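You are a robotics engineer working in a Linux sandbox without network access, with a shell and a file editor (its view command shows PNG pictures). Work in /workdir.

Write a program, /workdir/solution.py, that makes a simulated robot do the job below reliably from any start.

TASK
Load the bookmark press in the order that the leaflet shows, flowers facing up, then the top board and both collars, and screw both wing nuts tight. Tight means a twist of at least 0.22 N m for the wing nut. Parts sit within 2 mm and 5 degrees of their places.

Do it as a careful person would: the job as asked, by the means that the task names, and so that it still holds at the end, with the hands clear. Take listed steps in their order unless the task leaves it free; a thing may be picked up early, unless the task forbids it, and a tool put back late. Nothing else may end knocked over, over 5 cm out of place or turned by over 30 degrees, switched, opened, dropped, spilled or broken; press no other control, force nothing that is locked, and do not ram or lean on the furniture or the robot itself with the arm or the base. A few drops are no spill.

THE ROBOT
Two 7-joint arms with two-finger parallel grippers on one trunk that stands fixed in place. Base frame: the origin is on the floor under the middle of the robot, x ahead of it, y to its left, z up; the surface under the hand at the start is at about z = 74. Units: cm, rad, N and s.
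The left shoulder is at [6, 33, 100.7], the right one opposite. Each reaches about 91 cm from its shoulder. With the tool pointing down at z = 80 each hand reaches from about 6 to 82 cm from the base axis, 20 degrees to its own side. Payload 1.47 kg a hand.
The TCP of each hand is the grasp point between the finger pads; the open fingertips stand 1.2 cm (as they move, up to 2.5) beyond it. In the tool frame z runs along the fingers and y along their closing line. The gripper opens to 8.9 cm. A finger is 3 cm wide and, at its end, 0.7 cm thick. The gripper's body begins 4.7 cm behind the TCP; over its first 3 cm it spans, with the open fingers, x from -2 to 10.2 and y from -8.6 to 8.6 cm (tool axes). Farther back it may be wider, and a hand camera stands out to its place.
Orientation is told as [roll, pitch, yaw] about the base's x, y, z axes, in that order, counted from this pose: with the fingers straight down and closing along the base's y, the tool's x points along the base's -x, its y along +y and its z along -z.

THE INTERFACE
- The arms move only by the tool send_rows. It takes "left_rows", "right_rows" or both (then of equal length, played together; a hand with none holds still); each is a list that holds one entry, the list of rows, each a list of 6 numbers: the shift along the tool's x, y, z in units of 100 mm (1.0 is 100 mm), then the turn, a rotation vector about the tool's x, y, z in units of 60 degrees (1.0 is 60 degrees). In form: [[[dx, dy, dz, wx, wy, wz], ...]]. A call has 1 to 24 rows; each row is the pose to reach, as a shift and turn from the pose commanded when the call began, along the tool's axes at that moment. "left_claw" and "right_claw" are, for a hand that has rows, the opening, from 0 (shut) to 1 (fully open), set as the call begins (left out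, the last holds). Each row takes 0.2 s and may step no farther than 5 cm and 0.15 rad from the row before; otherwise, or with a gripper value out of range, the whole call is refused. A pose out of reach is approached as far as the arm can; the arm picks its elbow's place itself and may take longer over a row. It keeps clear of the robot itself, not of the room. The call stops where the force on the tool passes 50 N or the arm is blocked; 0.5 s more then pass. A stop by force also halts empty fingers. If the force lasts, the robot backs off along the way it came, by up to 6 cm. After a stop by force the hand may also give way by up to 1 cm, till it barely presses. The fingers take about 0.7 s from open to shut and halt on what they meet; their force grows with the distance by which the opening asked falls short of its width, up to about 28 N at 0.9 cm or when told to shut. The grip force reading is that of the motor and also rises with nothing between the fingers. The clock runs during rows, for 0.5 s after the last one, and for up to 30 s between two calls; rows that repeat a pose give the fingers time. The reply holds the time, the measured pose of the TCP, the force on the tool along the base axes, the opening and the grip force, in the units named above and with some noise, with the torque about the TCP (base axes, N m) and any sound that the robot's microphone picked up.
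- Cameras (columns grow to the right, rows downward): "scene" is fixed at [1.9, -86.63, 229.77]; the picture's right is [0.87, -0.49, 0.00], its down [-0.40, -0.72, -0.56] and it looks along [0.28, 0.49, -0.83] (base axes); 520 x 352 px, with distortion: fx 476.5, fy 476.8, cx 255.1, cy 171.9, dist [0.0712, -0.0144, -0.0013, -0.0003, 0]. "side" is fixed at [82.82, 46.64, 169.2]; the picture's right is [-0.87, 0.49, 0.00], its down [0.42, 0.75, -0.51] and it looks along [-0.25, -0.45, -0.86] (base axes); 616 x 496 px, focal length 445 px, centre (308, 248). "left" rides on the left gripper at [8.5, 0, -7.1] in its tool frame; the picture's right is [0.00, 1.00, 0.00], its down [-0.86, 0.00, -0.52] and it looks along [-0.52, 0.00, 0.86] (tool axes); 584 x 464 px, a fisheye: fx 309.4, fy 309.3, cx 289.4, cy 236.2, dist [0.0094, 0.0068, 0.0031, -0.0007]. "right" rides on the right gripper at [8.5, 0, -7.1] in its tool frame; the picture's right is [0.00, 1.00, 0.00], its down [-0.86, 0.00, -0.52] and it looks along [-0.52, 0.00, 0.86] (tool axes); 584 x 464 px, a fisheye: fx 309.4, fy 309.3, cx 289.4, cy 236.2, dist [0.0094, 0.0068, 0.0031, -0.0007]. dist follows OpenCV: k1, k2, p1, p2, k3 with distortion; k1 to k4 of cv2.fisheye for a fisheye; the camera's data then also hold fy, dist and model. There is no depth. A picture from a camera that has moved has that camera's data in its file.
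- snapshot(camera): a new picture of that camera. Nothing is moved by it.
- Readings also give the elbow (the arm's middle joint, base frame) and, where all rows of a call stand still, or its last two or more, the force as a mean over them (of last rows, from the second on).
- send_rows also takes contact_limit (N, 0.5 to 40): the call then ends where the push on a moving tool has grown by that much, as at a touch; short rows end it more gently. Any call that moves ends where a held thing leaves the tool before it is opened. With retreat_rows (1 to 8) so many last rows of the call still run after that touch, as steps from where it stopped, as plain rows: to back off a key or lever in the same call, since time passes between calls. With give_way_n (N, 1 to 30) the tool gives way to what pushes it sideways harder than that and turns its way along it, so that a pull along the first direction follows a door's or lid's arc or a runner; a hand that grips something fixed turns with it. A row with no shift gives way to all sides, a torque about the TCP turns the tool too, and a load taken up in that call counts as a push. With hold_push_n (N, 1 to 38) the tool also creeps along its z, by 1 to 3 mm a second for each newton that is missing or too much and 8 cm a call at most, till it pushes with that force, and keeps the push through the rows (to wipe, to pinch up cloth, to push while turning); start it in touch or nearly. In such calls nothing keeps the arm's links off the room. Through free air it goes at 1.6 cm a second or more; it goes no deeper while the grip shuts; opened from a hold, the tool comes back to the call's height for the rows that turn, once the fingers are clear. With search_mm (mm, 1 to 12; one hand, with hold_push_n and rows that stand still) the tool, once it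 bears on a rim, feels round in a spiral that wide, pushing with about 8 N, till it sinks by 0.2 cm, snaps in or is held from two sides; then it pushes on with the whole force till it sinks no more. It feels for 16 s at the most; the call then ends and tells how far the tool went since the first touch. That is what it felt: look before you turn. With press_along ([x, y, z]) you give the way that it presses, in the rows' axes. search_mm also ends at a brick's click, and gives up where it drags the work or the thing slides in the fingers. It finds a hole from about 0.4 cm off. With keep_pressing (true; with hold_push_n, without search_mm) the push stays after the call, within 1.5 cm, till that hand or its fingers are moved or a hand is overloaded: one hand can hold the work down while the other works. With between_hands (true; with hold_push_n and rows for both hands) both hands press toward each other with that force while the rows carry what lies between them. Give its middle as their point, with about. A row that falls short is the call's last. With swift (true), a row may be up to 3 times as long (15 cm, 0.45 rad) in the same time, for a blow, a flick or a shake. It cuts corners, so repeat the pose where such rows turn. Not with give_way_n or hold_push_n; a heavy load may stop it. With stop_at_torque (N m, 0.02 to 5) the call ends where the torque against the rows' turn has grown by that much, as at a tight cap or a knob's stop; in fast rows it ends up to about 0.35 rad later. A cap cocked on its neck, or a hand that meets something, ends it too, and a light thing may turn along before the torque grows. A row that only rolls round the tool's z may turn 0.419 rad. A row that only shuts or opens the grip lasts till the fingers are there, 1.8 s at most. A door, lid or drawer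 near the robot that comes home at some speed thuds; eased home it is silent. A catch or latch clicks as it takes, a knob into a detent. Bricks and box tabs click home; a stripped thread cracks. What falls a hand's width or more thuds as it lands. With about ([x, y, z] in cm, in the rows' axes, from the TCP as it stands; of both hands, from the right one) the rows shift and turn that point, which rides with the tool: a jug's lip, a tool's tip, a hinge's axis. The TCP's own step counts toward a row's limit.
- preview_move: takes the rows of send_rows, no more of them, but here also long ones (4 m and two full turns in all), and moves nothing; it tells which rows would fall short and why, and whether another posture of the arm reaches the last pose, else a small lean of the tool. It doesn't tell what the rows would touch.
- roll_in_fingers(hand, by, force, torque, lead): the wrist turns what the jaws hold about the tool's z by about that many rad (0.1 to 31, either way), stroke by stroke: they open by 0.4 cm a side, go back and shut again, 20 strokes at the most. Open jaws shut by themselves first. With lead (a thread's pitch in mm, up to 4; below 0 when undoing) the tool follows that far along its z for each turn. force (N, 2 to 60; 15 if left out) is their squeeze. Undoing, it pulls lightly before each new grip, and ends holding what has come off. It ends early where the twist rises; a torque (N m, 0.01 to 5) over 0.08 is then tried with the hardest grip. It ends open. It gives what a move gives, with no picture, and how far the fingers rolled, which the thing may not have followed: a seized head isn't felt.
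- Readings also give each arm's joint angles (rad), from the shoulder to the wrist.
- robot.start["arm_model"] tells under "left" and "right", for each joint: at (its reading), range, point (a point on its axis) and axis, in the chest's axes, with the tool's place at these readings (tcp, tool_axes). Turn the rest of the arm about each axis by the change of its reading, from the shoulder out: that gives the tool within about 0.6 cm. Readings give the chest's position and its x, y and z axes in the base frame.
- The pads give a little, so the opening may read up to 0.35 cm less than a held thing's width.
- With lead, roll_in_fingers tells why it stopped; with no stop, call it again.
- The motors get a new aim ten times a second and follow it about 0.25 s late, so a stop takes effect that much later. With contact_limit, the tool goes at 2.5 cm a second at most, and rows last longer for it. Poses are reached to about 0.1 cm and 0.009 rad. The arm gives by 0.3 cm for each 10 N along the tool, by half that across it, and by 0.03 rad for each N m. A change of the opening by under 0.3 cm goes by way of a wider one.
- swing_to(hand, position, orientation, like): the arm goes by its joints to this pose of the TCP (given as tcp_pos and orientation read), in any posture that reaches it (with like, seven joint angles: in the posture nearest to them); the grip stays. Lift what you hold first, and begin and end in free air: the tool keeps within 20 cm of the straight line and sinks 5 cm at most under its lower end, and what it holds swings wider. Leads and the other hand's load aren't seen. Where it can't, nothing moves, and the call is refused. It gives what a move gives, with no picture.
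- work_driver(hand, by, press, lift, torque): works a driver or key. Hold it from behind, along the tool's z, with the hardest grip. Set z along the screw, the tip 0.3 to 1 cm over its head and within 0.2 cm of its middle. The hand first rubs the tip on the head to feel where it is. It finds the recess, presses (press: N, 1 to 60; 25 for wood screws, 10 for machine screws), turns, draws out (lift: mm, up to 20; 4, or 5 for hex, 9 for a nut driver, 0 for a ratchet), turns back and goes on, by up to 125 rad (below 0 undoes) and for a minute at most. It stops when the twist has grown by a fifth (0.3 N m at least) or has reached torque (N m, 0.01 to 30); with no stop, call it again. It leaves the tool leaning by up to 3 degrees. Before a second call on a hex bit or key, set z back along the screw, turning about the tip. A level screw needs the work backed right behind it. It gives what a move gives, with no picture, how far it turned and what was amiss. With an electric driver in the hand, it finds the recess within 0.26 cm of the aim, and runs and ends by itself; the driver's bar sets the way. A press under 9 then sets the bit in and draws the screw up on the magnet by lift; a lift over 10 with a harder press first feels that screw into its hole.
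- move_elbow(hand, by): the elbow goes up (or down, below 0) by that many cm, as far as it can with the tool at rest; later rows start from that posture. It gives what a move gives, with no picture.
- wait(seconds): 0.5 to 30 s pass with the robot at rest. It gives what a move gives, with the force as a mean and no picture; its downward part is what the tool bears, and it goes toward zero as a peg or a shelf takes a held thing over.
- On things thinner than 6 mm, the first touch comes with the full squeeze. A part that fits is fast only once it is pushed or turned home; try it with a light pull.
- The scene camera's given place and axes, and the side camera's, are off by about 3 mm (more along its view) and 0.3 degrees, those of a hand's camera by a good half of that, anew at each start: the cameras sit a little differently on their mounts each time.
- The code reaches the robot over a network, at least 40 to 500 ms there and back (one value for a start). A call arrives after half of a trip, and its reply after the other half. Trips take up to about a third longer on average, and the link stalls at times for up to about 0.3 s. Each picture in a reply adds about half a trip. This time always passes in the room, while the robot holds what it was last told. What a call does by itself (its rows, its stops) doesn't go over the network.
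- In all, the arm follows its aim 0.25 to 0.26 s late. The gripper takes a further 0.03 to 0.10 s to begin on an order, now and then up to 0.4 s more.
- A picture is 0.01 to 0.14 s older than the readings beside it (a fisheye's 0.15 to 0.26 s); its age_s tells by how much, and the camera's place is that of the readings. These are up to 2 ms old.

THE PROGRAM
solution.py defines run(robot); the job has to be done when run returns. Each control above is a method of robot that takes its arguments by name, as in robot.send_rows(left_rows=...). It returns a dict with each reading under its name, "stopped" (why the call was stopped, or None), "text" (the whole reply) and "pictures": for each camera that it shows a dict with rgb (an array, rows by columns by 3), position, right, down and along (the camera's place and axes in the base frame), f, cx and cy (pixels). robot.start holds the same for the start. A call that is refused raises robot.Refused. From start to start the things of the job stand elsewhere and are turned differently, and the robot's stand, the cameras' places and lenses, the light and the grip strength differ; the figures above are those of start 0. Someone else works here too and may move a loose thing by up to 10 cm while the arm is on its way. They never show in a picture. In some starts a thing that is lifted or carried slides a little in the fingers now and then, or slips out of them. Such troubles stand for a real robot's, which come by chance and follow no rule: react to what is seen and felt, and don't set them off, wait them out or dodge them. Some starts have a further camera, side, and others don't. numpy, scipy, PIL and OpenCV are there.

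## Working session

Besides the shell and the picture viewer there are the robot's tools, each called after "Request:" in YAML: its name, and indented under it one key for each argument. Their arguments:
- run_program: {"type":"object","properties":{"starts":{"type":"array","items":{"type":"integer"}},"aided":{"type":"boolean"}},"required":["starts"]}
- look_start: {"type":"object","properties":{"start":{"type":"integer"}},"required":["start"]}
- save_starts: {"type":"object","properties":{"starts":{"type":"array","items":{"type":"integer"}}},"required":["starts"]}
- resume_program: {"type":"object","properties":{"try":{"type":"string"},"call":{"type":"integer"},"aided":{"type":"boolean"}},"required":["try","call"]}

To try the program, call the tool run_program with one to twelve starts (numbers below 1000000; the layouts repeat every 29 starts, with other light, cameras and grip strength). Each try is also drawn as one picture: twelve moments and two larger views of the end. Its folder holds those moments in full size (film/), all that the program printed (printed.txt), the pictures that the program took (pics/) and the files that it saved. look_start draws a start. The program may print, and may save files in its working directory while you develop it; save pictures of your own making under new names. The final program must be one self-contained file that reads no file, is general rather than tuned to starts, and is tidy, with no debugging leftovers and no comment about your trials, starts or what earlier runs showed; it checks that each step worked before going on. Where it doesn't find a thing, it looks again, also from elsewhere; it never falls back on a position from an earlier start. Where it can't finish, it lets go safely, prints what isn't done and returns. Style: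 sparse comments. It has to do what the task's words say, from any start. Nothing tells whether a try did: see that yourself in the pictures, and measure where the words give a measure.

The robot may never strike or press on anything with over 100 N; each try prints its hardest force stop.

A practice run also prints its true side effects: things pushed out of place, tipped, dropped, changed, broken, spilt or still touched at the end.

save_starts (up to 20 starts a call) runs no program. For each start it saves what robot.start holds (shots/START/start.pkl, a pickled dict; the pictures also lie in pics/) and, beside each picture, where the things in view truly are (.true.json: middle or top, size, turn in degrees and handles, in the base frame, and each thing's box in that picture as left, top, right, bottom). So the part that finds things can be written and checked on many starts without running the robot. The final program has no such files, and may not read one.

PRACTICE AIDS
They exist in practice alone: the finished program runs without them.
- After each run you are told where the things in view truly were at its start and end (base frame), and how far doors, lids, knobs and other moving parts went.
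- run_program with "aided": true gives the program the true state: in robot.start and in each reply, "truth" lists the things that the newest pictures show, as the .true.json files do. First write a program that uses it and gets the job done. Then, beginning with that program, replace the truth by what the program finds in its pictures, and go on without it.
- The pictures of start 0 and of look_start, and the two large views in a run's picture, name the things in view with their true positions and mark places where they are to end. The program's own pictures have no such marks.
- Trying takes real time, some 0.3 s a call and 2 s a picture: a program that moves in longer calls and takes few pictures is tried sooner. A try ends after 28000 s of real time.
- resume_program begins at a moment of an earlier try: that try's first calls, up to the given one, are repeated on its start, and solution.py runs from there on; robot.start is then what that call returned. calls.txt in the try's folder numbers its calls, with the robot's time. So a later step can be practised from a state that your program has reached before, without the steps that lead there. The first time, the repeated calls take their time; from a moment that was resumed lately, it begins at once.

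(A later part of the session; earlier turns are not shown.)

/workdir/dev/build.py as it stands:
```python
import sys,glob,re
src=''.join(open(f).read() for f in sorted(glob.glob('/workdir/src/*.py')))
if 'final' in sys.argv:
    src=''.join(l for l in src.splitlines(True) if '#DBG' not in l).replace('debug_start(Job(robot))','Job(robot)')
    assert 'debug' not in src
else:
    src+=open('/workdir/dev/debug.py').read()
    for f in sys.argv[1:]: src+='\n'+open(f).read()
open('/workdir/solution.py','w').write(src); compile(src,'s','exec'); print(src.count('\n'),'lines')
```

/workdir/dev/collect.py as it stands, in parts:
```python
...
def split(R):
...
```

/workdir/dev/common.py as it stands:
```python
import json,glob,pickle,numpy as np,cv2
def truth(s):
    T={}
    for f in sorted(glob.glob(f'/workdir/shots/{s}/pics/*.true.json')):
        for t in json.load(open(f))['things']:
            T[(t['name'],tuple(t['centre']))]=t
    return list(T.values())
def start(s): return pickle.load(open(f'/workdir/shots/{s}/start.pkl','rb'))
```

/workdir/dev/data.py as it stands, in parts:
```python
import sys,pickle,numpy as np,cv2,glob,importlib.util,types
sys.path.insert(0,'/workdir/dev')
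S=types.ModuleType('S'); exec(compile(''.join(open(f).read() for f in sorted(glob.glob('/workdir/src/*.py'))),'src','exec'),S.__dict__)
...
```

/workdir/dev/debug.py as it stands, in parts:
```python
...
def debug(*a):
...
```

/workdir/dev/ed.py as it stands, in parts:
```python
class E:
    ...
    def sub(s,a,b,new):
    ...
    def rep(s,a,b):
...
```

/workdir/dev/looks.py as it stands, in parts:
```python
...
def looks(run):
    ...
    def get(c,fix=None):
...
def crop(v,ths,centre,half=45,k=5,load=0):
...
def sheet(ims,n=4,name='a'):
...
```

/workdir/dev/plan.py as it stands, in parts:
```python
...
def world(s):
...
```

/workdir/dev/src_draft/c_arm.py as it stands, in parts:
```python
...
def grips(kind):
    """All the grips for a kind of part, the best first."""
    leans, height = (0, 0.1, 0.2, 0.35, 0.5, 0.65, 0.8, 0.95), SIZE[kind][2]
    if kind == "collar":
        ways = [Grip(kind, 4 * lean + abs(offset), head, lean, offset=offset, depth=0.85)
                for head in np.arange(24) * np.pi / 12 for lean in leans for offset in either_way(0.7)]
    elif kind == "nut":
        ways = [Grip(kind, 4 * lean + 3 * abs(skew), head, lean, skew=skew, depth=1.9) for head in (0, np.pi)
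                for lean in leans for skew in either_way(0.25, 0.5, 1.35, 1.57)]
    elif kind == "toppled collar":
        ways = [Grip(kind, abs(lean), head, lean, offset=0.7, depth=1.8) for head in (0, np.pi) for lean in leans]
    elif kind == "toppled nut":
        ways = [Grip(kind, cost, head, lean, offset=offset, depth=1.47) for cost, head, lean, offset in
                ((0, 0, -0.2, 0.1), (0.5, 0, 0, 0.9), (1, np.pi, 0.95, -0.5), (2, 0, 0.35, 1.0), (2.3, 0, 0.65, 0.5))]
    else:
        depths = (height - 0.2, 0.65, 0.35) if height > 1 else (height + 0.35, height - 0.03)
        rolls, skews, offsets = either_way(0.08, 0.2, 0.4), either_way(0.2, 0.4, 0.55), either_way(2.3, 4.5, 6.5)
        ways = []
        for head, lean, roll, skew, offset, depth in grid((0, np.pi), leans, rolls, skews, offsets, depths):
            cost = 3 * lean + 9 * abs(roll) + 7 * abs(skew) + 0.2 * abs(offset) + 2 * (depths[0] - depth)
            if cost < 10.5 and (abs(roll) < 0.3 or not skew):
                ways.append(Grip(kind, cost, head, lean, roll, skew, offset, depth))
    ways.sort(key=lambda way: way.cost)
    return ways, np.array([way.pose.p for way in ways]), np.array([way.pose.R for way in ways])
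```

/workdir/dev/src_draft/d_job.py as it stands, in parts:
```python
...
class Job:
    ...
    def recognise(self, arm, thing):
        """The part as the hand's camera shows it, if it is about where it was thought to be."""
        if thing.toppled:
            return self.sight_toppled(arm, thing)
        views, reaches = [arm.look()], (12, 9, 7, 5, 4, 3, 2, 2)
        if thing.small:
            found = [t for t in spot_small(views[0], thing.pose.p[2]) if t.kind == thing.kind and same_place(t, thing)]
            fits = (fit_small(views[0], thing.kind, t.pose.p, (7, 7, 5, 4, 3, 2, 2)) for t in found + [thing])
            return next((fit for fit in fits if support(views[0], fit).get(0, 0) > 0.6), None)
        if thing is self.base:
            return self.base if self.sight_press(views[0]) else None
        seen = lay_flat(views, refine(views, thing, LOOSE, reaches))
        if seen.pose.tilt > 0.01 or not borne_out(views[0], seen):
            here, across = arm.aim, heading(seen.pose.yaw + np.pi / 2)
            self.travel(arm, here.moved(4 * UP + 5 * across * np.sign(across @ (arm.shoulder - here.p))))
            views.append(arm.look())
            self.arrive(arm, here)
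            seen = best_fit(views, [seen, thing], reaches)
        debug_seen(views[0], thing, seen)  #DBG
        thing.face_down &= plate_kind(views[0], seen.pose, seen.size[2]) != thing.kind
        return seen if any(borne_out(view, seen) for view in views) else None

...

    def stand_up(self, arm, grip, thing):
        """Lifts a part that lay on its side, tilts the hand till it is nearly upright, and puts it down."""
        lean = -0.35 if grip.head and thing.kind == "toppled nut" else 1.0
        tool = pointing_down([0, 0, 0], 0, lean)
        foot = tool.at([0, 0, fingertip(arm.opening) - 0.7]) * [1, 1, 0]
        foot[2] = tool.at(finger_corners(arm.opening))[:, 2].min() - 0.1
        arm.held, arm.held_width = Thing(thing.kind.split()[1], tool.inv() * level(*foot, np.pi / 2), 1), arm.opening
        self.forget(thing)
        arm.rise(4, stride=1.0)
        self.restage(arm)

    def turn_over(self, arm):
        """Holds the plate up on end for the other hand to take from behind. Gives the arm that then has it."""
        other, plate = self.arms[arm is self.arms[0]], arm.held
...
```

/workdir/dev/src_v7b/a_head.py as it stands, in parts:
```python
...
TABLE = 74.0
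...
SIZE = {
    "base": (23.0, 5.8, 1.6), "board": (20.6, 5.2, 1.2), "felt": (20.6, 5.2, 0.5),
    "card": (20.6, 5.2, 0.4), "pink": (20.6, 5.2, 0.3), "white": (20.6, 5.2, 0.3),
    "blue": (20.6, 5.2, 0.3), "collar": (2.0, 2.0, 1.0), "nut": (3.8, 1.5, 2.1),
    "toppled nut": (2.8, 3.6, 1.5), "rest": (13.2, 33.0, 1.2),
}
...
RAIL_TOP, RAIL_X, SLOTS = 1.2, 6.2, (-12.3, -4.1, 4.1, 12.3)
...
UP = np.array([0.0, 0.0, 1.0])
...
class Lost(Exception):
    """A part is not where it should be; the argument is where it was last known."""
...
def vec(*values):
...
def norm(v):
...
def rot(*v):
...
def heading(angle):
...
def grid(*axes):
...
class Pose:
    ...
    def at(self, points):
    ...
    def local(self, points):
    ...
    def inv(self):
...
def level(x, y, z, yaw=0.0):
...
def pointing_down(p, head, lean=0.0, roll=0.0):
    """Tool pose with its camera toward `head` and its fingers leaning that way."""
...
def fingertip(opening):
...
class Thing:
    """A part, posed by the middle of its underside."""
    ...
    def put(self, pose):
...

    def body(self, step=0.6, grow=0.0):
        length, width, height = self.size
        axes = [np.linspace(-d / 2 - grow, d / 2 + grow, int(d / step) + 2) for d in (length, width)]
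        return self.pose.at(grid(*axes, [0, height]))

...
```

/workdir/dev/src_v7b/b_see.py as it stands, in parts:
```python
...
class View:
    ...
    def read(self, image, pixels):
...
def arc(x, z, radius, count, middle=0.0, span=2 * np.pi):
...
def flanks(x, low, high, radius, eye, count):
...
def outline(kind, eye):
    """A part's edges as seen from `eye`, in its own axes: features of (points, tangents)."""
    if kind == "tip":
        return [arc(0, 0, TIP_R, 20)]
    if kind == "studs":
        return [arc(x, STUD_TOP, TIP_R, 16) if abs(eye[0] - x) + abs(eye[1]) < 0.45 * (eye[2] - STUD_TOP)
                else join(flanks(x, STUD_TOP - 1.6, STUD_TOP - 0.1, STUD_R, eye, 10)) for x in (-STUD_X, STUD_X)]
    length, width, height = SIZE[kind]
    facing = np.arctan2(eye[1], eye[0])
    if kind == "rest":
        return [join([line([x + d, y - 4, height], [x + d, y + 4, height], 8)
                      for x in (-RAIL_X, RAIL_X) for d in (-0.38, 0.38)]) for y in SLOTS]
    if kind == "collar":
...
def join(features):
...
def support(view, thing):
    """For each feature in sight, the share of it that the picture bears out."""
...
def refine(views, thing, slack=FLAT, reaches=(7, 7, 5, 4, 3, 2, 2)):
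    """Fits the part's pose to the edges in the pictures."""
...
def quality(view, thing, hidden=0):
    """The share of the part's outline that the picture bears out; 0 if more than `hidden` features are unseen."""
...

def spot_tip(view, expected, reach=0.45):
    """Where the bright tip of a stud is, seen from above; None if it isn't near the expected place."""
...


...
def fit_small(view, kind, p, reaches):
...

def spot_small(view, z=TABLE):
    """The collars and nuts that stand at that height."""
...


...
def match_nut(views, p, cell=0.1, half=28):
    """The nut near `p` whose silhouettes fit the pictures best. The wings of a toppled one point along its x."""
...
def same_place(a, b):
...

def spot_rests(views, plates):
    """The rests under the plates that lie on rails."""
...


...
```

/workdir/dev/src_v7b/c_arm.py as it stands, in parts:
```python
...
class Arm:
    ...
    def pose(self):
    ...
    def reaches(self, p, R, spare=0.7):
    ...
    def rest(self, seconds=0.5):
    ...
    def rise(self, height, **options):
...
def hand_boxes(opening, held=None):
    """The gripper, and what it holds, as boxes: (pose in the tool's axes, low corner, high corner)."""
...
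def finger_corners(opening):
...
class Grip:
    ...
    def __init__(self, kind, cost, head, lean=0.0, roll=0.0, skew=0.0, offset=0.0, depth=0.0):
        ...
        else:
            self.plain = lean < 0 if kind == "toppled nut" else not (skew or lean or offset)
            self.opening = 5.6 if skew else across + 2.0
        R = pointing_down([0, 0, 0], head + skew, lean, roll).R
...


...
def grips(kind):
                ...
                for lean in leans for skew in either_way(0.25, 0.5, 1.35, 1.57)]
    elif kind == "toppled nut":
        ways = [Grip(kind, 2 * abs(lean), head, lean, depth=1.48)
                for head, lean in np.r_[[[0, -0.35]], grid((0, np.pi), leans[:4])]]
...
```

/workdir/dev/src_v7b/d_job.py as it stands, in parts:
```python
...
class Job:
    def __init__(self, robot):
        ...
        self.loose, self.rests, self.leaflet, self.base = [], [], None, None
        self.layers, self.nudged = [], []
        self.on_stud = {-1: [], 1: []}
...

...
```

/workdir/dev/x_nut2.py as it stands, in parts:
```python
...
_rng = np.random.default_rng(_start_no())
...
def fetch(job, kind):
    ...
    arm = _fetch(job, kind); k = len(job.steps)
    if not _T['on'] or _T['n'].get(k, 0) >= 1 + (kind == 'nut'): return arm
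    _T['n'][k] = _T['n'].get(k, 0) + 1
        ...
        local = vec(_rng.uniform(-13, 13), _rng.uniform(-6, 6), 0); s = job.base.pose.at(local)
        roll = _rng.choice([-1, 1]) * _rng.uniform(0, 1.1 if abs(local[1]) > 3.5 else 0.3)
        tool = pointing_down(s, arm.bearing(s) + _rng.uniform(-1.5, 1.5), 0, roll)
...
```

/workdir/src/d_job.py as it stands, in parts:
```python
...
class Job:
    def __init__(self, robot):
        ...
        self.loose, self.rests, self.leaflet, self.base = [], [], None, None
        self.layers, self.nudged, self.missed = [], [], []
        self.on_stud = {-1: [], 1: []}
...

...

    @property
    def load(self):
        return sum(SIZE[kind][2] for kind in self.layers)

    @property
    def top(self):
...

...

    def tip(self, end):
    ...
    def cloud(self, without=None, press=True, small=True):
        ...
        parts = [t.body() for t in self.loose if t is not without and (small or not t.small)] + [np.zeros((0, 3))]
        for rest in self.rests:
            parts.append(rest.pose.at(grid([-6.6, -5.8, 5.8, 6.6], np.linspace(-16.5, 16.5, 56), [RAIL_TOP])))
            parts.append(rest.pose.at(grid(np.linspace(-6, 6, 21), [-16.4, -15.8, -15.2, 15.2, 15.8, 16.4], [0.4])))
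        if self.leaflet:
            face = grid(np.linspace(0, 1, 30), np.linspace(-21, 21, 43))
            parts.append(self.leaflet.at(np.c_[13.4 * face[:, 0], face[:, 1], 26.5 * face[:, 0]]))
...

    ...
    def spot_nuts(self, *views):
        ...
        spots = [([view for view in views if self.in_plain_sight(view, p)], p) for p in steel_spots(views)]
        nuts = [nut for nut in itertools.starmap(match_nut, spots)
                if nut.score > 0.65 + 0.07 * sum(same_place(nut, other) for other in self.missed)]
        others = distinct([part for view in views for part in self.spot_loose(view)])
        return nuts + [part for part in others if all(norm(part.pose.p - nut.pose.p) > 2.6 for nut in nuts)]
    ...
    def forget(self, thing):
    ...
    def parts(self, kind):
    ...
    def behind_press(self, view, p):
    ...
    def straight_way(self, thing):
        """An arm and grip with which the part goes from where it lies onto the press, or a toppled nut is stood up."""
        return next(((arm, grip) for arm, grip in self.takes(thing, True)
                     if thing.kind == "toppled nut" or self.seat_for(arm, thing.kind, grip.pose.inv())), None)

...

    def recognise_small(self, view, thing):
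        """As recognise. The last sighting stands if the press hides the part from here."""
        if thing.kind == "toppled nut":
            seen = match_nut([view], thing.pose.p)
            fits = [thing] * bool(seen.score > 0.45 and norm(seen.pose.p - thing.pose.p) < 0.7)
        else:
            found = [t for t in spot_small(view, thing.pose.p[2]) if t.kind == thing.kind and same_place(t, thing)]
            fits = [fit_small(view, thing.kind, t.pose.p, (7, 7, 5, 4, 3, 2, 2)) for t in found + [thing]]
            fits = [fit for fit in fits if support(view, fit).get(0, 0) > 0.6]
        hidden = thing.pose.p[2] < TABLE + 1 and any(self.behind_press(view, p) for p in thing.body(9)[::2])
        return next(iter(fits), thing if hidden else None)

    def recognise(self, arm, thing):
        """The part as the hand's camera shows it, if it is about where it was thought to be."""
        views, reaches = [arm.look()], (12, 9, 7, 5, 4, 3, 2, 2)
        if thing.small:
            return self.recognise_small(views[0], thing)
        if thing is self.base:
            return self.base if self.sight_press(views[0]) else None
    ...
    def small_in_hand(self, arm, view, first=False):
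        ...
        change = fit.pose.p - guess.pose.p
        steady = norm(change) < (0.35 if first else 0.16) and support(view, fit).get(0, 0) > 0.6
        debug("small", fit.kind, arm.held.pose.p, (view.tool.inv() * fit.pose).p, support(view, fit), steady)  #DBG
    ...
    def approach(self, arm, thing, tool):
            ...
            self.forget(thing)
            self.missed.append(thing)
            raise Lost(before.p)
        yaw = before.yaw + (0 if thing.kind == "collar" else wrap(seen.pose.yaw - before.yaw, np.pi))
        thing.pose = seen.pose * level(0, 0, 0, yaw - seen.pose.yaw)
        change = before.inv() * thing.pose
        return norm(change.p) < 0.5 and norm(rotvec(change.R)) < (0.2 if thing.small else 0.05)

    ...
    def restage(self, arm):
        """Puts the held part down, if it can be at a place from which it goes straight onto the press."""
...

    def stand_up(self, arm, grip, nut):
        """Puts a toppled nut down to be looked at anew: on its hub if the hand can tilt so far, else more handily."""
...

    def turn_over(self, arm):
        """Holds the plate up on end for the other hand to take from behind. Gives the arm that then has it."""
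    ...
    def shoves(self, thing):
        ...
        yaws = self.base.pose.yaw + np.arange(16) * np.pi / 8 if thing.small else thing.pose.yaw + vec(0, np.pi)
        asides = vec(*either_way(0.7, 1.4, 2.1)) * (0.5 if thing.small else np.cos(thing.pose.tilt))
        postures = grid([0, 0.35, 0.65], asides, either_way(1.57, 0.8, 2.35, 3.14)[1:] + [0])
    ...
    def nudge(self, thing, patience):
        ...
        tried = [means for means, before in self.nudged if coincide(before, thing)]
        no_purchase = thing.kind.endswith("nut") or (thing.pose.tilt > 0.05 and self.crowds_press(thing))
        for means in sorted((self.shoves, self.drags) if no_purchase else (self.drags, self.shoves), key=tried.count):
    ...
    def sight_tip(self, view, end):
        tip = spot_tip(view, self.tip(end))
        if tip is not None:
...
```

```bash
cd /workdir; cat > /tmp/e2.py <<'EOF'
import sys; sys.path.insert(0,'/workdir/dev')
from ed import E
with E('src/a_head.py') as e:
    e.rep('''"toppled nut": (2.8, 3.6, 1.5), "rest"''', '''"toppled collar": (1.0, 2.0, 1.95), "toppled nut": (2.8, 3.6, 1.5), "rest"''')
    e.rep('''    def body(self, step''', '''    @property
    def toppled(self):
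        return self.kind.startswith("toppled")

    def body(self, step''')
with E('src/b_see.py') as e:
    e.rep('''    length, width, height = SIZE[kind]
    facing =''', '''    if kind == "toppled collar":
        flat = Pose([-0.5, 0, 0.95], rot(0, np.pi / 2, 0))
        x, y, z = flat.local(eye)
        rims = [arc(0, end, 1.0, 16, np.arctan2(y, x), 6.2 if whole else 2.6) for end, whole in ((0, z < 0), (1, z > 1))]
        return [(flat.at(p), t @ flat.R.T) for p, t in rims + [join(flanks(0, 0.1, 0.9, 1.0, (x, y), 5))]]
    length, width, height = SIZE[kind]
    facing =''')
    e.rep("def spot_tip(view, expected, reach=0.45):", "def spot_tip(view, expected, reach):")
    e.rep('''def spot_small(view, z=TABLE):''', '''def fit_toppled_collar(view, p):
    fits = (refine([view], Thing("toppled collar", level(*p, yaw))) for yaw in np.arange(12) * np.pi / 12)
    return max(fits, key=lambda fit: quality(view, fit))


def spot_small(view, z=TABLE):''')
with E('src/c_arm.py') as e:
    e.rep('''            self.plain = lean < 0 if kind == "toppled nut" else not (skew or lean or offset)
''', '''            self.plain = {"toppled nut": lean < 0, "toppled collar": True}.get(kind, not (skew or lean or offset))
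''')
    e.rep('''    elif kind == "toppled nut":
''', '''    elif kind.startswith("toppled"):
''')
with E('src/d_job.py') as e:
    e.rep("self.layers, self.nudged, self.missed = [], [], []", "self.layers, self.nudged = [], []")
    e.rep("            self.missed.append(thing)\n", "")
    e.rep("""        nuts = [nut for nut in itertools.starmap(match_nut, spots)
                if nut.score > 0.65 + 0.07 * sum(same_place(nut, other) for other in self.missed)]
""", """        nuts = [nut for nut in itertools.starmap(match_nut, spots)
                if nut.score > 0.65 and all(norm((bars(rest) - nut.pose.p)[:, :2]).min() > 0.5 for rest in self.rests)]
""")
    e.sub("        for rest in self.rests:\n            parts.append(rest.pose.at(grid([-6.6", "        if self.leaflet:\n            face", "        parts += map(bars, self.rests)\n")
    e.sub("    def recognise_small(self, view, thing):", "    def recognise(self, arm, thing):", '''    def recognise_small(self, view, thing):
        """As recognise. The last sighting stands if the press hides the part from here."""
        p, fits = thing.pose.p, []
        if not thing.toppled:
            found = [t for t in spot_small(view, p[2]) if t.kind == thing.kind and same_place(t, thing)]
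            fits = [fit_small(view, thing.kind, t.pose.p, (7, 7, 5, 4, 3, 2, 2)) for t in found + [thing]]
            fits = [fit for fit in fits if support(view, fit).get(0, 0) > 0.6]
        if thing.kind == "toppled nut":
            seen = match_nut([view], p)
            fits = [thing] if seen.score > 0.45 and norm(seen.pose.p - p) < 0.7 else []
        elif thing.kind.endswith("collar") and not fits:
            seen = fit_toppled_collar(view, p)
            debug("on rim", seen.pose.p, seen.pose.yaw, support(view, seen))  #DBG
            fits = [seen] if quality(view, seen) > 0.7 else []
        hidden = p[2] < TABLE + 1 and any(self.behind_press(view, corner) for corner in thing.body(9)[::2])
        return next(iter(fits), thing if hidden else None)

''')
    e.rep('''        thing.pose = seen.pose * level(0, 0, 0, yaw - seen.pose.yaw)
        change = before.inv() * thing.pose
        return norm(change.p)''', '''        thing.pose = seen.pose * level(0, 0, 0, yaw - seen.pose.yaw)
        change, same, thing.kind = before.inv() * thing.pose, seen.kind == thing.kind, seen.kind
        return same and norm(change.p)''')
    e.rep('''if thing.kind == "toppled nut" or self.seat_for''', '''if thing.toppled or self.seat_for''')
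    e.rep('''or a toppled nut is stood up''', '''or a toppled one is stood up''')
    e.rep('''                if thing.kind == "toppled nut":
                    self.stand_up''', '''                if thing.toppled:
                    self.stand_up''')
    e.sub("    def stand_up(self, arm, grip, nut):", "    def turn_over", '''    def stand_up(self, arm, grip, thing):
        """Puts a toppled part down to be looked at anew: upright if the hand can tilt so far, else more handily."""
        arm.held, arm.held_width = thing.put(grip.pose.inv()), arm.opening
        if grip.plain:
            tool = pointing_down([0, 0, 0], 0, 1.1)
            x, z = (tool * arm.held.pose).p[0], tool.at(finger_corners(arm.opening))[:, 2].min()
            arm.held = Thing(thing.kind.split()[1], tool.inv() * level(x, 0, z - 0.1, np.pi / 2))
        self.forget(thing)
        arm.rise(4, stride=1.0)
        self.restage(arm)
        raise Lost(self.loose.pop().pose.p)

''')
    e.rep("(0.5 if thing.small else np.cos", "(0.6 if thing.small else np.cos")
    e.rep('''no_purchase = thing.kind.endswith("nut") or (''', '''no_purchase = thing.toppled or thing.kind == "nut" or (''')
    e.rep("tip = spot_tip(view, self.tip(end))", '''tip = spot_tip(view, self.tip(end), 1.0 if "board" in self.layers else 0.45)''')
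with E('src/b_see.py') as e:
    e.rep('''def spot_rests(views, plates):''', '''def bars(rest):
    """Points on the rails and cross bars of a rest."""
    return rest.pose.at(np.r_[grid([-6.6, -5.8, 5.8, 6.6], np.linspace(-16.5, 16.5, 56), [RAIL_TOP]),
                              grid(np.linspace(-6, 6, 21), [-16.4, -15.8, -15.2, 15.2, 15.8, 16.4], [0.4])])


def spot_rests(views, plates):''')
EOF
python /tmp/e2.py; python dev/build.py; cat dev/data.py | head -30; cat > /tmp/t2.py <<'EOF'
import sys; sys.path.insert(0,'/workdir/dev')
from looks import *
import re
S.debug=lambda *a:None
ims=[]
for s in range(450,462):
    g=looks(f'026_start{s}'); L=open(g.dir+'/log.txt',errors='replace').read().split('\n'); out=[]
    for l in L:
        m=re.match(r'\[(\d+)\] fetch collar \[(.*?)\]',l)
        if m and len(out)<7:
            c=min(k for k in g.calls if k>int(m[1])); v=g(c); p=np.array(m[2].split(),float)
            f=S.fit_toppled_collar(v,p); fl=fit_small(v,'collar',p,(7,7,5,4,3,2,2)); e=S.fit_toppled_collar(v,p+[2.5,0,0])
            out.append('%.2f/%.2f/%.2f'%(quality(v,f),support(v,fl).get(0,0),quality(v,e)))
            if len(out)>4 and s in (450,451,453,455): ims.append(crop(v,[f],p+UP,half=30))
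    print(s,out)
sheet(ims)
EOF
python /tmp/t2.py
```

```text
2016 lines
import sys,pickle,numpy as np,cv2,glob,importlib.util,types
sys.path.insert(0,'/workdir/dev')
S=types.ModuleType('S'); exec(compile(''.join(open(f).read() for f in sorted(glob.glob('/workdir/src/*.py'))),'src','exec'),S.__dict__)
globals().update({k:v for k,v in S.__dict__.items() if not k.startswith('__')})
np.set_printoptions(precision=2,suppress=True,linewidth=170)
NAMES={'press base':'base','felt pad':'felt','pink blotter':'pink','white blotter':'white','blue blotter':'blue','corrugated card':'card','top board':'board','brass collar':'collar','wing nut':'nut'}
def tool(r,h): return Pose(r[h+'_tcp_pos'],Rotation.from_euler('xyz',r[h+'_orientation']).as_matrix()@np.diag([-1.,1,-1]))
def things(tr):
    out=[]
    for t in tr:
        if t['name'] in NAMES:
            k=NAMES[t['name']]; z=t['foot_top_z'][0]
            if k=='board': z=t['centre'][2]-.6
            th=Thing(k,level(*t['centre'][:2],z,np.radians(t['yaw']))); th.t=t; out.append(th)
    return out
def load(s,run='006'):
    D=pickle.load(open(glob.glob(f'/workdir/runs/{run}_start{s}/D.pkl')[0],'rb')); fix={'left':np.zeros(6),'right':np.zeros(6)}; V=[]
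    for d in D:
        v=View(d['pic'],fix[d['h']],tool(d['r'],d['h']),d['r'][d['h']+'_opening']); v.tag=d['tag']; v.h=d['h']; v.truth=things(d['truth']); V.append(v)
    return V,fix
def draw(v,ths,k=2,load=0):
    im=cv2.resize(v.rgb[...,::-1].astype(np.uint8),None,fx=k,fy=k,interpolation=cv2.INTER_CUBIC)
    cs,_=cv2.findContours(cv2.resize(v.free,None,fx=k,fy=k,interpolation=cv2.INTER_NEAREST),cv2.RETR_LIST,cv2.CHAIN_APPROX_SIMPLE); cv2.drawContours(im,cs,-1,(255,128,0),1)
    for t in ths:
        P,e,_,_=match_edges(v,t,3)
        for u,x in zip(v.pixel(P),e): cv2.circle(im,tuple(int(a) for a in ((u+.5)*k-.5)*8),8,(0,255,0) if abs(x)<1.1 else (0,0,255),-1,cv2.LINE_AA,3)
    return im
def loadcal(s):
    V,fix=load(s); f,T=pickle.load(open(f'/tmp/cal{s}.pkl','rb'))
    for h in fix: fix[h][:]=f[h]
450 ['0.62/1.00/0.15', '0.62/0.97/0.13', '0.61/0.97/0.07', '0.98/0.44/0.10', '0.91/0.50/0.08', '0.95/0.44/0.10', '0.96/0.47/0.11']
451 ['0.61/1.00/0.21', '0.81/0.22/0.00', '0.85/0.31/0.00', '0.83/0.22/0.12', '0.81/0.31/0.07', '0.81/0.31/0.04', '0.85/0.28/0.06']
452 ['0.00/0.00/0.00', '0.60/0.66/0.62', '0.69/0.34/0.40', '0.00/0.00/0.00', '0.04/0.00/0.00']
453 ['0.65/1.00/0.19', '0.61/1.00/0.18', '0.88/0.22/0.11', '0.93/0.25/0.15', '0.95/0.22/0.14', '0.91/0.19/0.14', '0.86/0.34/0.18']
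454 ['0.61/1.00/0.15', '0.67/1.00/0.22', '0.64/1.00/0.10', '0.61/0.97/0.15']
455 ['0.61/1.00/0.15', '0.59/1.00/0.18', '0.83/0.38/0.36', '0.83/0.25/0.49', '0.78/0.31/0.50', '0.78/0.38/0.45', '0.90/0.25/0.46']
456 ['0.63/0.97/0.08', '0.63/0.88/0.32', '0.63/1.00/0.18', '0.63/1.00/0.08']
457 []
458 ['0.58/0.97/0.12', '0.62/0.88/0.26', '0.59/1.00/0.18', '0.65/1.00/0.21']
459 ['0.65/1.00/0.20', '0.62/1.00/0.18', '0.70/1.00/0.18', '0.61/0.94/0.38', '0.60/0.81/0.40']
460 ['0.55/1.00/0.15', '0.59/0.97/0.25', '0.63/1.00/0.13', '0.66/1.00/0.57']
461 ['0.59/1.00/0.19', '0.64/1.00/0.35', '0.56/1.00/0.18', '0.58/1.00/0.25', '0.59/1.00/0.17']
```

View /workdir/view/a.png

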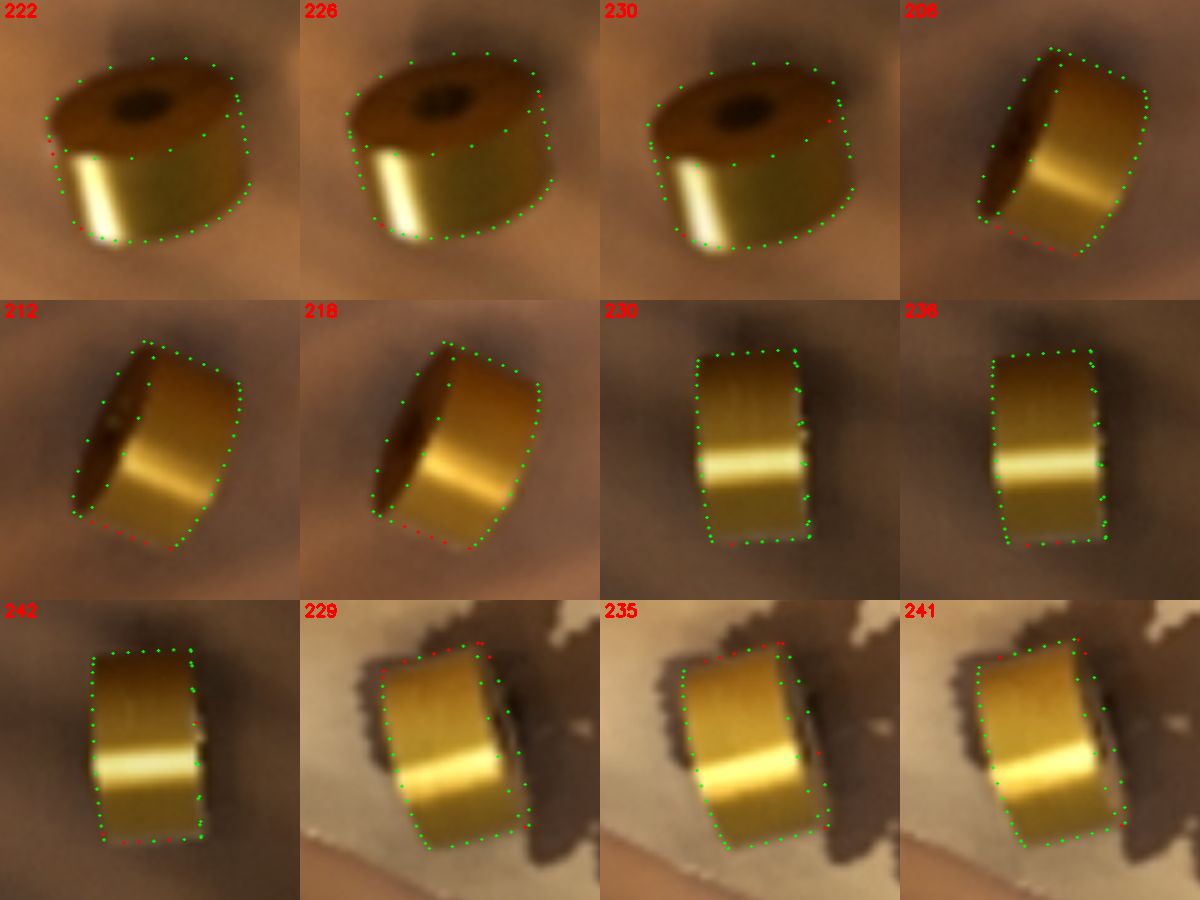

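```bash
cd /workdir; grep -a "TRUTH\|INJECT\|LOST\|shove\|drag\|fetch\|restage\|UNREACH\|DONE\|small\|searched" runs/026_start452/log.txt | awk '/DONE board/{f=1} f' | cut -c1-200 | head -42; cat > /tmp/t3.py <<'EOF'
import sys; sys.path.insert(0,'/workdir/dev')
from plan import *
job=world(22); a=job.arms[0]
for lean in (0.65,0.8,0.95,1.1,1.2,1.3):
    for r in np.arange(100,70,-.25):
        t=pointing_down([6+r,33,75.2],0,lean)*Pose([1.5,0,-fingertip(2)])
        if a.reaches(t.p,t.R) and a.reaches(t.p+5*UP,t.R): break
    print(lean,r,min(t.at(grid(*zip(lo,hi)))[:,2].min() for _,lo,hi in hand_boxes(2)[:3]))
EOF
python /tmp/t3.py
```

```text
[309] DONE board
[309] fetch collar [64.681 -6.161 74.   ] left True cost 0.000 skew 0.000 [0.    0.    2.672]
[311] TRUTH [('lar', [34.9, 3.0, 74.5], 172), ('lar', [64.6, -6.2, 74.5], -148)]
[316] TRUTH [('lar', [34.9, 3.0, 74.5], 172), ('lar', [64.6, -6.2, 74.5], -144)]
[316] small collar [0.087 0.    2.752] [0.047 0.037 2.751] {0:1.000 1:1.000} True
[319] INJECT collar [57.144 20.527 74.   ] local [11.95  -5.599  0.   ] roll -0.601 BASE [62.017  8.263 74.   ] 2.387
[322] LOST collar [57.144 20.527 74.   ]
[324] TRUTH [('lar', [34.9, 3.0, 74.5], 172), ('lar', [59.9, 22.4, 74.5], -28)]
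[324] searched collar [('collar', array([59.952, 22.363, 74.   ]), 0.0, 0.91), ('collar', array([35.021,  2.987, 74.   ]), 0.0, 0.83)]
[324] fetch collar [35.021  2.987 74.   ] left True cost 0.000 skew 0.000 [0.    0.    2.672]
[331] TRUTH [('lar', [34.9, 3.0, 74.5], 171), ('lar', [59.9, 22.4, 74.5], -28)]
[331] small collar [0.067 0.    2.782] [0.032 0.027 2.781] {0:1.000 1:1.000} True
[334] TRUTH [('lar', [59.9, 22.4, 74.5], -28)]
[334] small collar [0.032 0.027 2.781] [ 0.025 -0.007  2.781] {0:1.000 1:1.000} True
[336] small collar [0.028 0.01  2.781] [0.013 0.026 2.781] {0:1.000 1:1.000} True
[343] TRUTH [('lar', [55.6, 14.4, 79.9], -165), ('lar', [59.9, 22.4, 74.5], -28)]
[343] DONE collar
[343] fetch collar [59.952 22.363 74.   ] left False cost 2.100 skew 0.000 [-0.17  -0.635  3.033]
[350] TRUTH [('lar', [55.6, 14.4, 79.9], -165), ('lar', [59.9, 22.5, 74.5], -32)]
[350] small collar [-1.689  0.     2.574] [-1.777  0.04   2.542] {0:0.882 1:1.000} True
[351] restage [56. 21. 74.]
[357] fetch collar [56. 21. 74.] left True cost 0.000 skew 0.000 [-0.     0.     2.672]
[360] TRUTH [('lar', [55.6, 14.4, 79.9], -165), ('lar', [56.1, 21.0, 74.5], -33)]
[365] small collar [0.051 0.    2.67 ] [0.043 0.059 2.67 ] {0:1.000 1:1.000} True
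[368] INJECT collar [68.535  4.965 73.999] local [-6.962 -2.007  0.   ] roll 0.016 BASE [62.087  8.271 73.999] 2.387
[371] LOST collar [68.535  4.965 73.999]
[373] TRUTH [('lar', [55.6, 14.4, 79.9], -165), ('lar', [68.6, 5.0, 79.9], -129)]
[373] searched collar [('collar', array([68.657,  5.001, 79.5  ]), 0.0, 1.02)]
[373] fetch collar [68.657  5.001 79.5  ] left True cost 0.000 skew 0.000 [0.    0.    2.672]
[380] TRUTH [('lar', [55.6, 14.3, 79.9], -165), ('lar', [68.5, 5.0, 79.9], -128)]
[380] small collar [0.011 0.    2.612] [0.007 0.01  2.613] {0:1.000 1:1.000} True
[383] TRUTH [('lar', [55.6, 14.3, 79.9], -165)]
[383] small collar [0.007 0.01  2.613] [0.027 0.031 2.613] {0:0.929 1:1.000} True
[385] small collar [0.017 0.021 2.613] [0.034 0.039 2.613] {0:1.000 1:1.000} True
[391] TRUTH [('lar', [55.6, 14.3, 79.9], -165), ('lar', [68.5, 2.3, 79.9], -94)]
[391] DONE collar
[391] fetch nut [50.096 10.146 74.   ] left True cost 0.000 skew 0.000 [-0.    -0.     2.727]
[393] TRUTH [('nut', [39.8, 14.9, 75.0], -168), ('nut', [50.1, 10.1, 75.0], 26)]
[398] TRUTH [('nut', [39.8, 14.9, 75.0], -168), ('nut', [50.0, 10.2, 75.1], 26)]
[398] small nut [-0.057  0.     2.739] [-0.05   0.006  2.739] {0:0.364 1:1.000 2:0.929 3:0.714} False
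[401] INJECT nut [58.676  6.894 73.998] local [1.535 3.305 0.   ] roll 0.206 BASE [62.057  8.251 73.998] 2.387
[404] LOST nut [58.676  6.894 73.998]
0.65 85.0 80.52554196659723
0.8 87.0 79.7293399173284
0.95 88.0 78.2989045131753
1.1 88.25 76.71735132097515
1.2 88.0 75.64181828214717
1.3 87.25 74.5618707410897
```

```bash
cd /workdir; grep -ah "\] small .*False" runs/0[12]*/log.txt | cut -c1-150 | head -30; grep -ah "\] small .*True" runs/0[12]*/log.txt | wc -l
```

```text
[322] small collar [-0.05  -0.446  2.579] [-0.009 -0.442  2.579] {0:0.263 1:0.100} False
[326] small collar [-0.05  -0.446  2.579] [-0.048 -0.376  2.579] {0:0.368 1:0.091} False
[410] small collar [ 0.045 -0.001  2.781] [-0.076  0.036  2.781] {0:1.000 1:1.000} False
[180] small collar [-0.08  -0.064  2.62 ] [-0.162 -0.054  2.62 ] {0:0.000 1:0.071} False
[229] small nut [-1.537  0.     2.667] [-1.553  0.124  2.655] {0:0.500 1:0.143 2:0.786 3:0.857} False
[261] small nut [-0.034  0.031  2.746] [-0.175  0.117  2.745] {0:1.000 1:0.857 2:1.000 3:1.000} False
[418] small nut [-1.807  0.     3.006] [-1.829  0.075  2.989] {0:0.500 1:0.375 2:1.000 3:1.000} False
[364] small nut [0.085 0.    2.645] [0.141 0.033 2.645] {0:0.500 1:1.000 2:1.000 3:0.786} False
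[552] small nut [ 0.023 -0.011  2.714] [ 0.064 -0.087  2.714] {0:0.364 1:0.333 2:0.429 3:0.786} False
[183] small collar [-0.     0.031  2.742] [0.278 0.032 2.742] {0:0.929 1:1.000} False
[196] small collar [-0.04   0.     2.722] [-0.102  0.023  2.722] {0:0.500 1:0.643} False
[498] small nut [-0.043  0.052  2.667] [-0.092  0.089  2.666] {0:0.333 1:0.000 2:0.643 3:0.071} False
[523] small nut [0.198 0.    2.848] [ 0.08  -0.069  2.848] {0:0.167 1:0.143 2:0.143 3:0.500} False
[526] small nut [0.198 0.    2.848] [0.075 0.058 2.848] {0:0.231 1:0.000 2:0.143 3:0.643} False
[410] small nut [-0.273  0.     2.829] [-0.272  0.014  2.829] {0:0.583 1:1.000 2:0.500 3:1.000} False
[205] small collar [-0.066  0.023  2.692] [-0.076 -0.007  2.692] {0:0.000 1:0.286} False
[397] small nut [-1.417  0.     2.728] [-1.567  0.19   2.645] {0:0.533 1:0.667 3:0.556} False
[218] small collar [-0.012  0.068  2.611] [0.181 0.068 2.611] {0:1.000 1:1.000} False
[406] small nut [0.075 0.087 2.755] [ 0.208 -0.009  2.755] {0:1.000 1:1.000 2:1.000 3:1.000} False
[426] small nut [-0.031  0.073  2.795] [-0.054  0.1    2.794] {0:0.462 1:0.571 2:0.286 3:1.000} False
[180] small nut [0.048 0.    2.695] [0.01  0.073 2.694] {0:0.500 1:1.000 2:0.214 3:1.000} False
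[553] small collar [-0.152 -0.007  2.77 ] [-0.102 -0.003  2.77 ] {0:0.500 1:0.643} False
[567] small collar [0.012 0.    2.709] [ 0.001 -0.039  2.709] {0:0.500 1:0.857} False
[433] small nut [-0.055  0.     2.768] [-0.024  0.087  2.767] {0:0.583 1:1.000 2:1.000 3:1.000} False
[473] small nut [0.013 0.    2.795] [0.014 0.094 2.795] {0:0.583 1:1.000 2:0.786 3:1.000} False
[639] small nut [0.008 0.    2.665] [ 0.038 -0.035  2.665] {0:0.545 1:1.000 2:1.000 3:1.000} False
[208] small collar [0.081 0.    2.654] [0.003 0.085 2.654] {0:0.467 1:0.429} False
[398] small nut [-0.057  0.     2.739] [-0.05   0.006  2.739] {0:0.364 1:1.000 2:0.929 3:0.714} False
[782] small nut [-1.36   0.     2.782] [-1.336 -0.018  2.795] {0:0.333 1:1.000 2:1.000 3:0.857} False
[833] small nut [0.019 0.021 2.835] [-0.089  0.089  2.835] {0:0.500 1:0.429 2:0.214 3:0.643} False
898
```

```bash
cd /workdir; grep -ah "\] small .*True" runs/0[12]*/log.txt | python -c "
import sys,re,numpy as np
m=[np.mean([float(x) for x in re.findall(r':(\d\.\d+)',l)]) for l in sys.stdin]; print(np.sort(m)[:25].round(2))"
cat > /tmp/e3.py <<'EOF'
import sys; sys.path.insert(0,'/workdir/dev')
from ed import E
with E('src/d_job.py') as e:
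    e.rep("(0.35 if first else 0.16) and support(view, fit).get(0, 0) > 0.6", "(0.35 if first else 0.16) and quality(view, fit, 2) > 0.62")
    e.rep("quality(view, seen) > 0.7 else", "quality(view, seen) > 0.72 else")
with E('dev/x_nut2.py') as e:
    e.rep(">= 1 + (kind == 'nut')", ">= 1 + 2 * (kind == 'collar')")
    e.rep("        roll = _rng", "        if _rng.random() < 0.55: local = vec(_rng.choice([-8.8, 8.8]), 0, 0) + _rng.uniform(0.2, 1.3) * heading(_rng.uniform(0, 6.3)); s = job.base.pose.at(local)\n        roll = _rng")
    e.rep("1.1 if abs(local[1]) > 3.5 else 0.3", "0.8 if abs(local[1]) > 3.5 else 0.1")
EOF
python /tmp/e3.py; python dev/build.py dev/x_nut2.py
```

```text
[0.37 0.46 0.54 0.55 0.6  0.61 0.62 0.62 0.63 0.64 0.65 0.65 0.66 0.66
 0.67 0.67 0.68 0.68 0.68 0.68 0.69 0.69 0.69 0.69 0.7 ]
2054 lines
```

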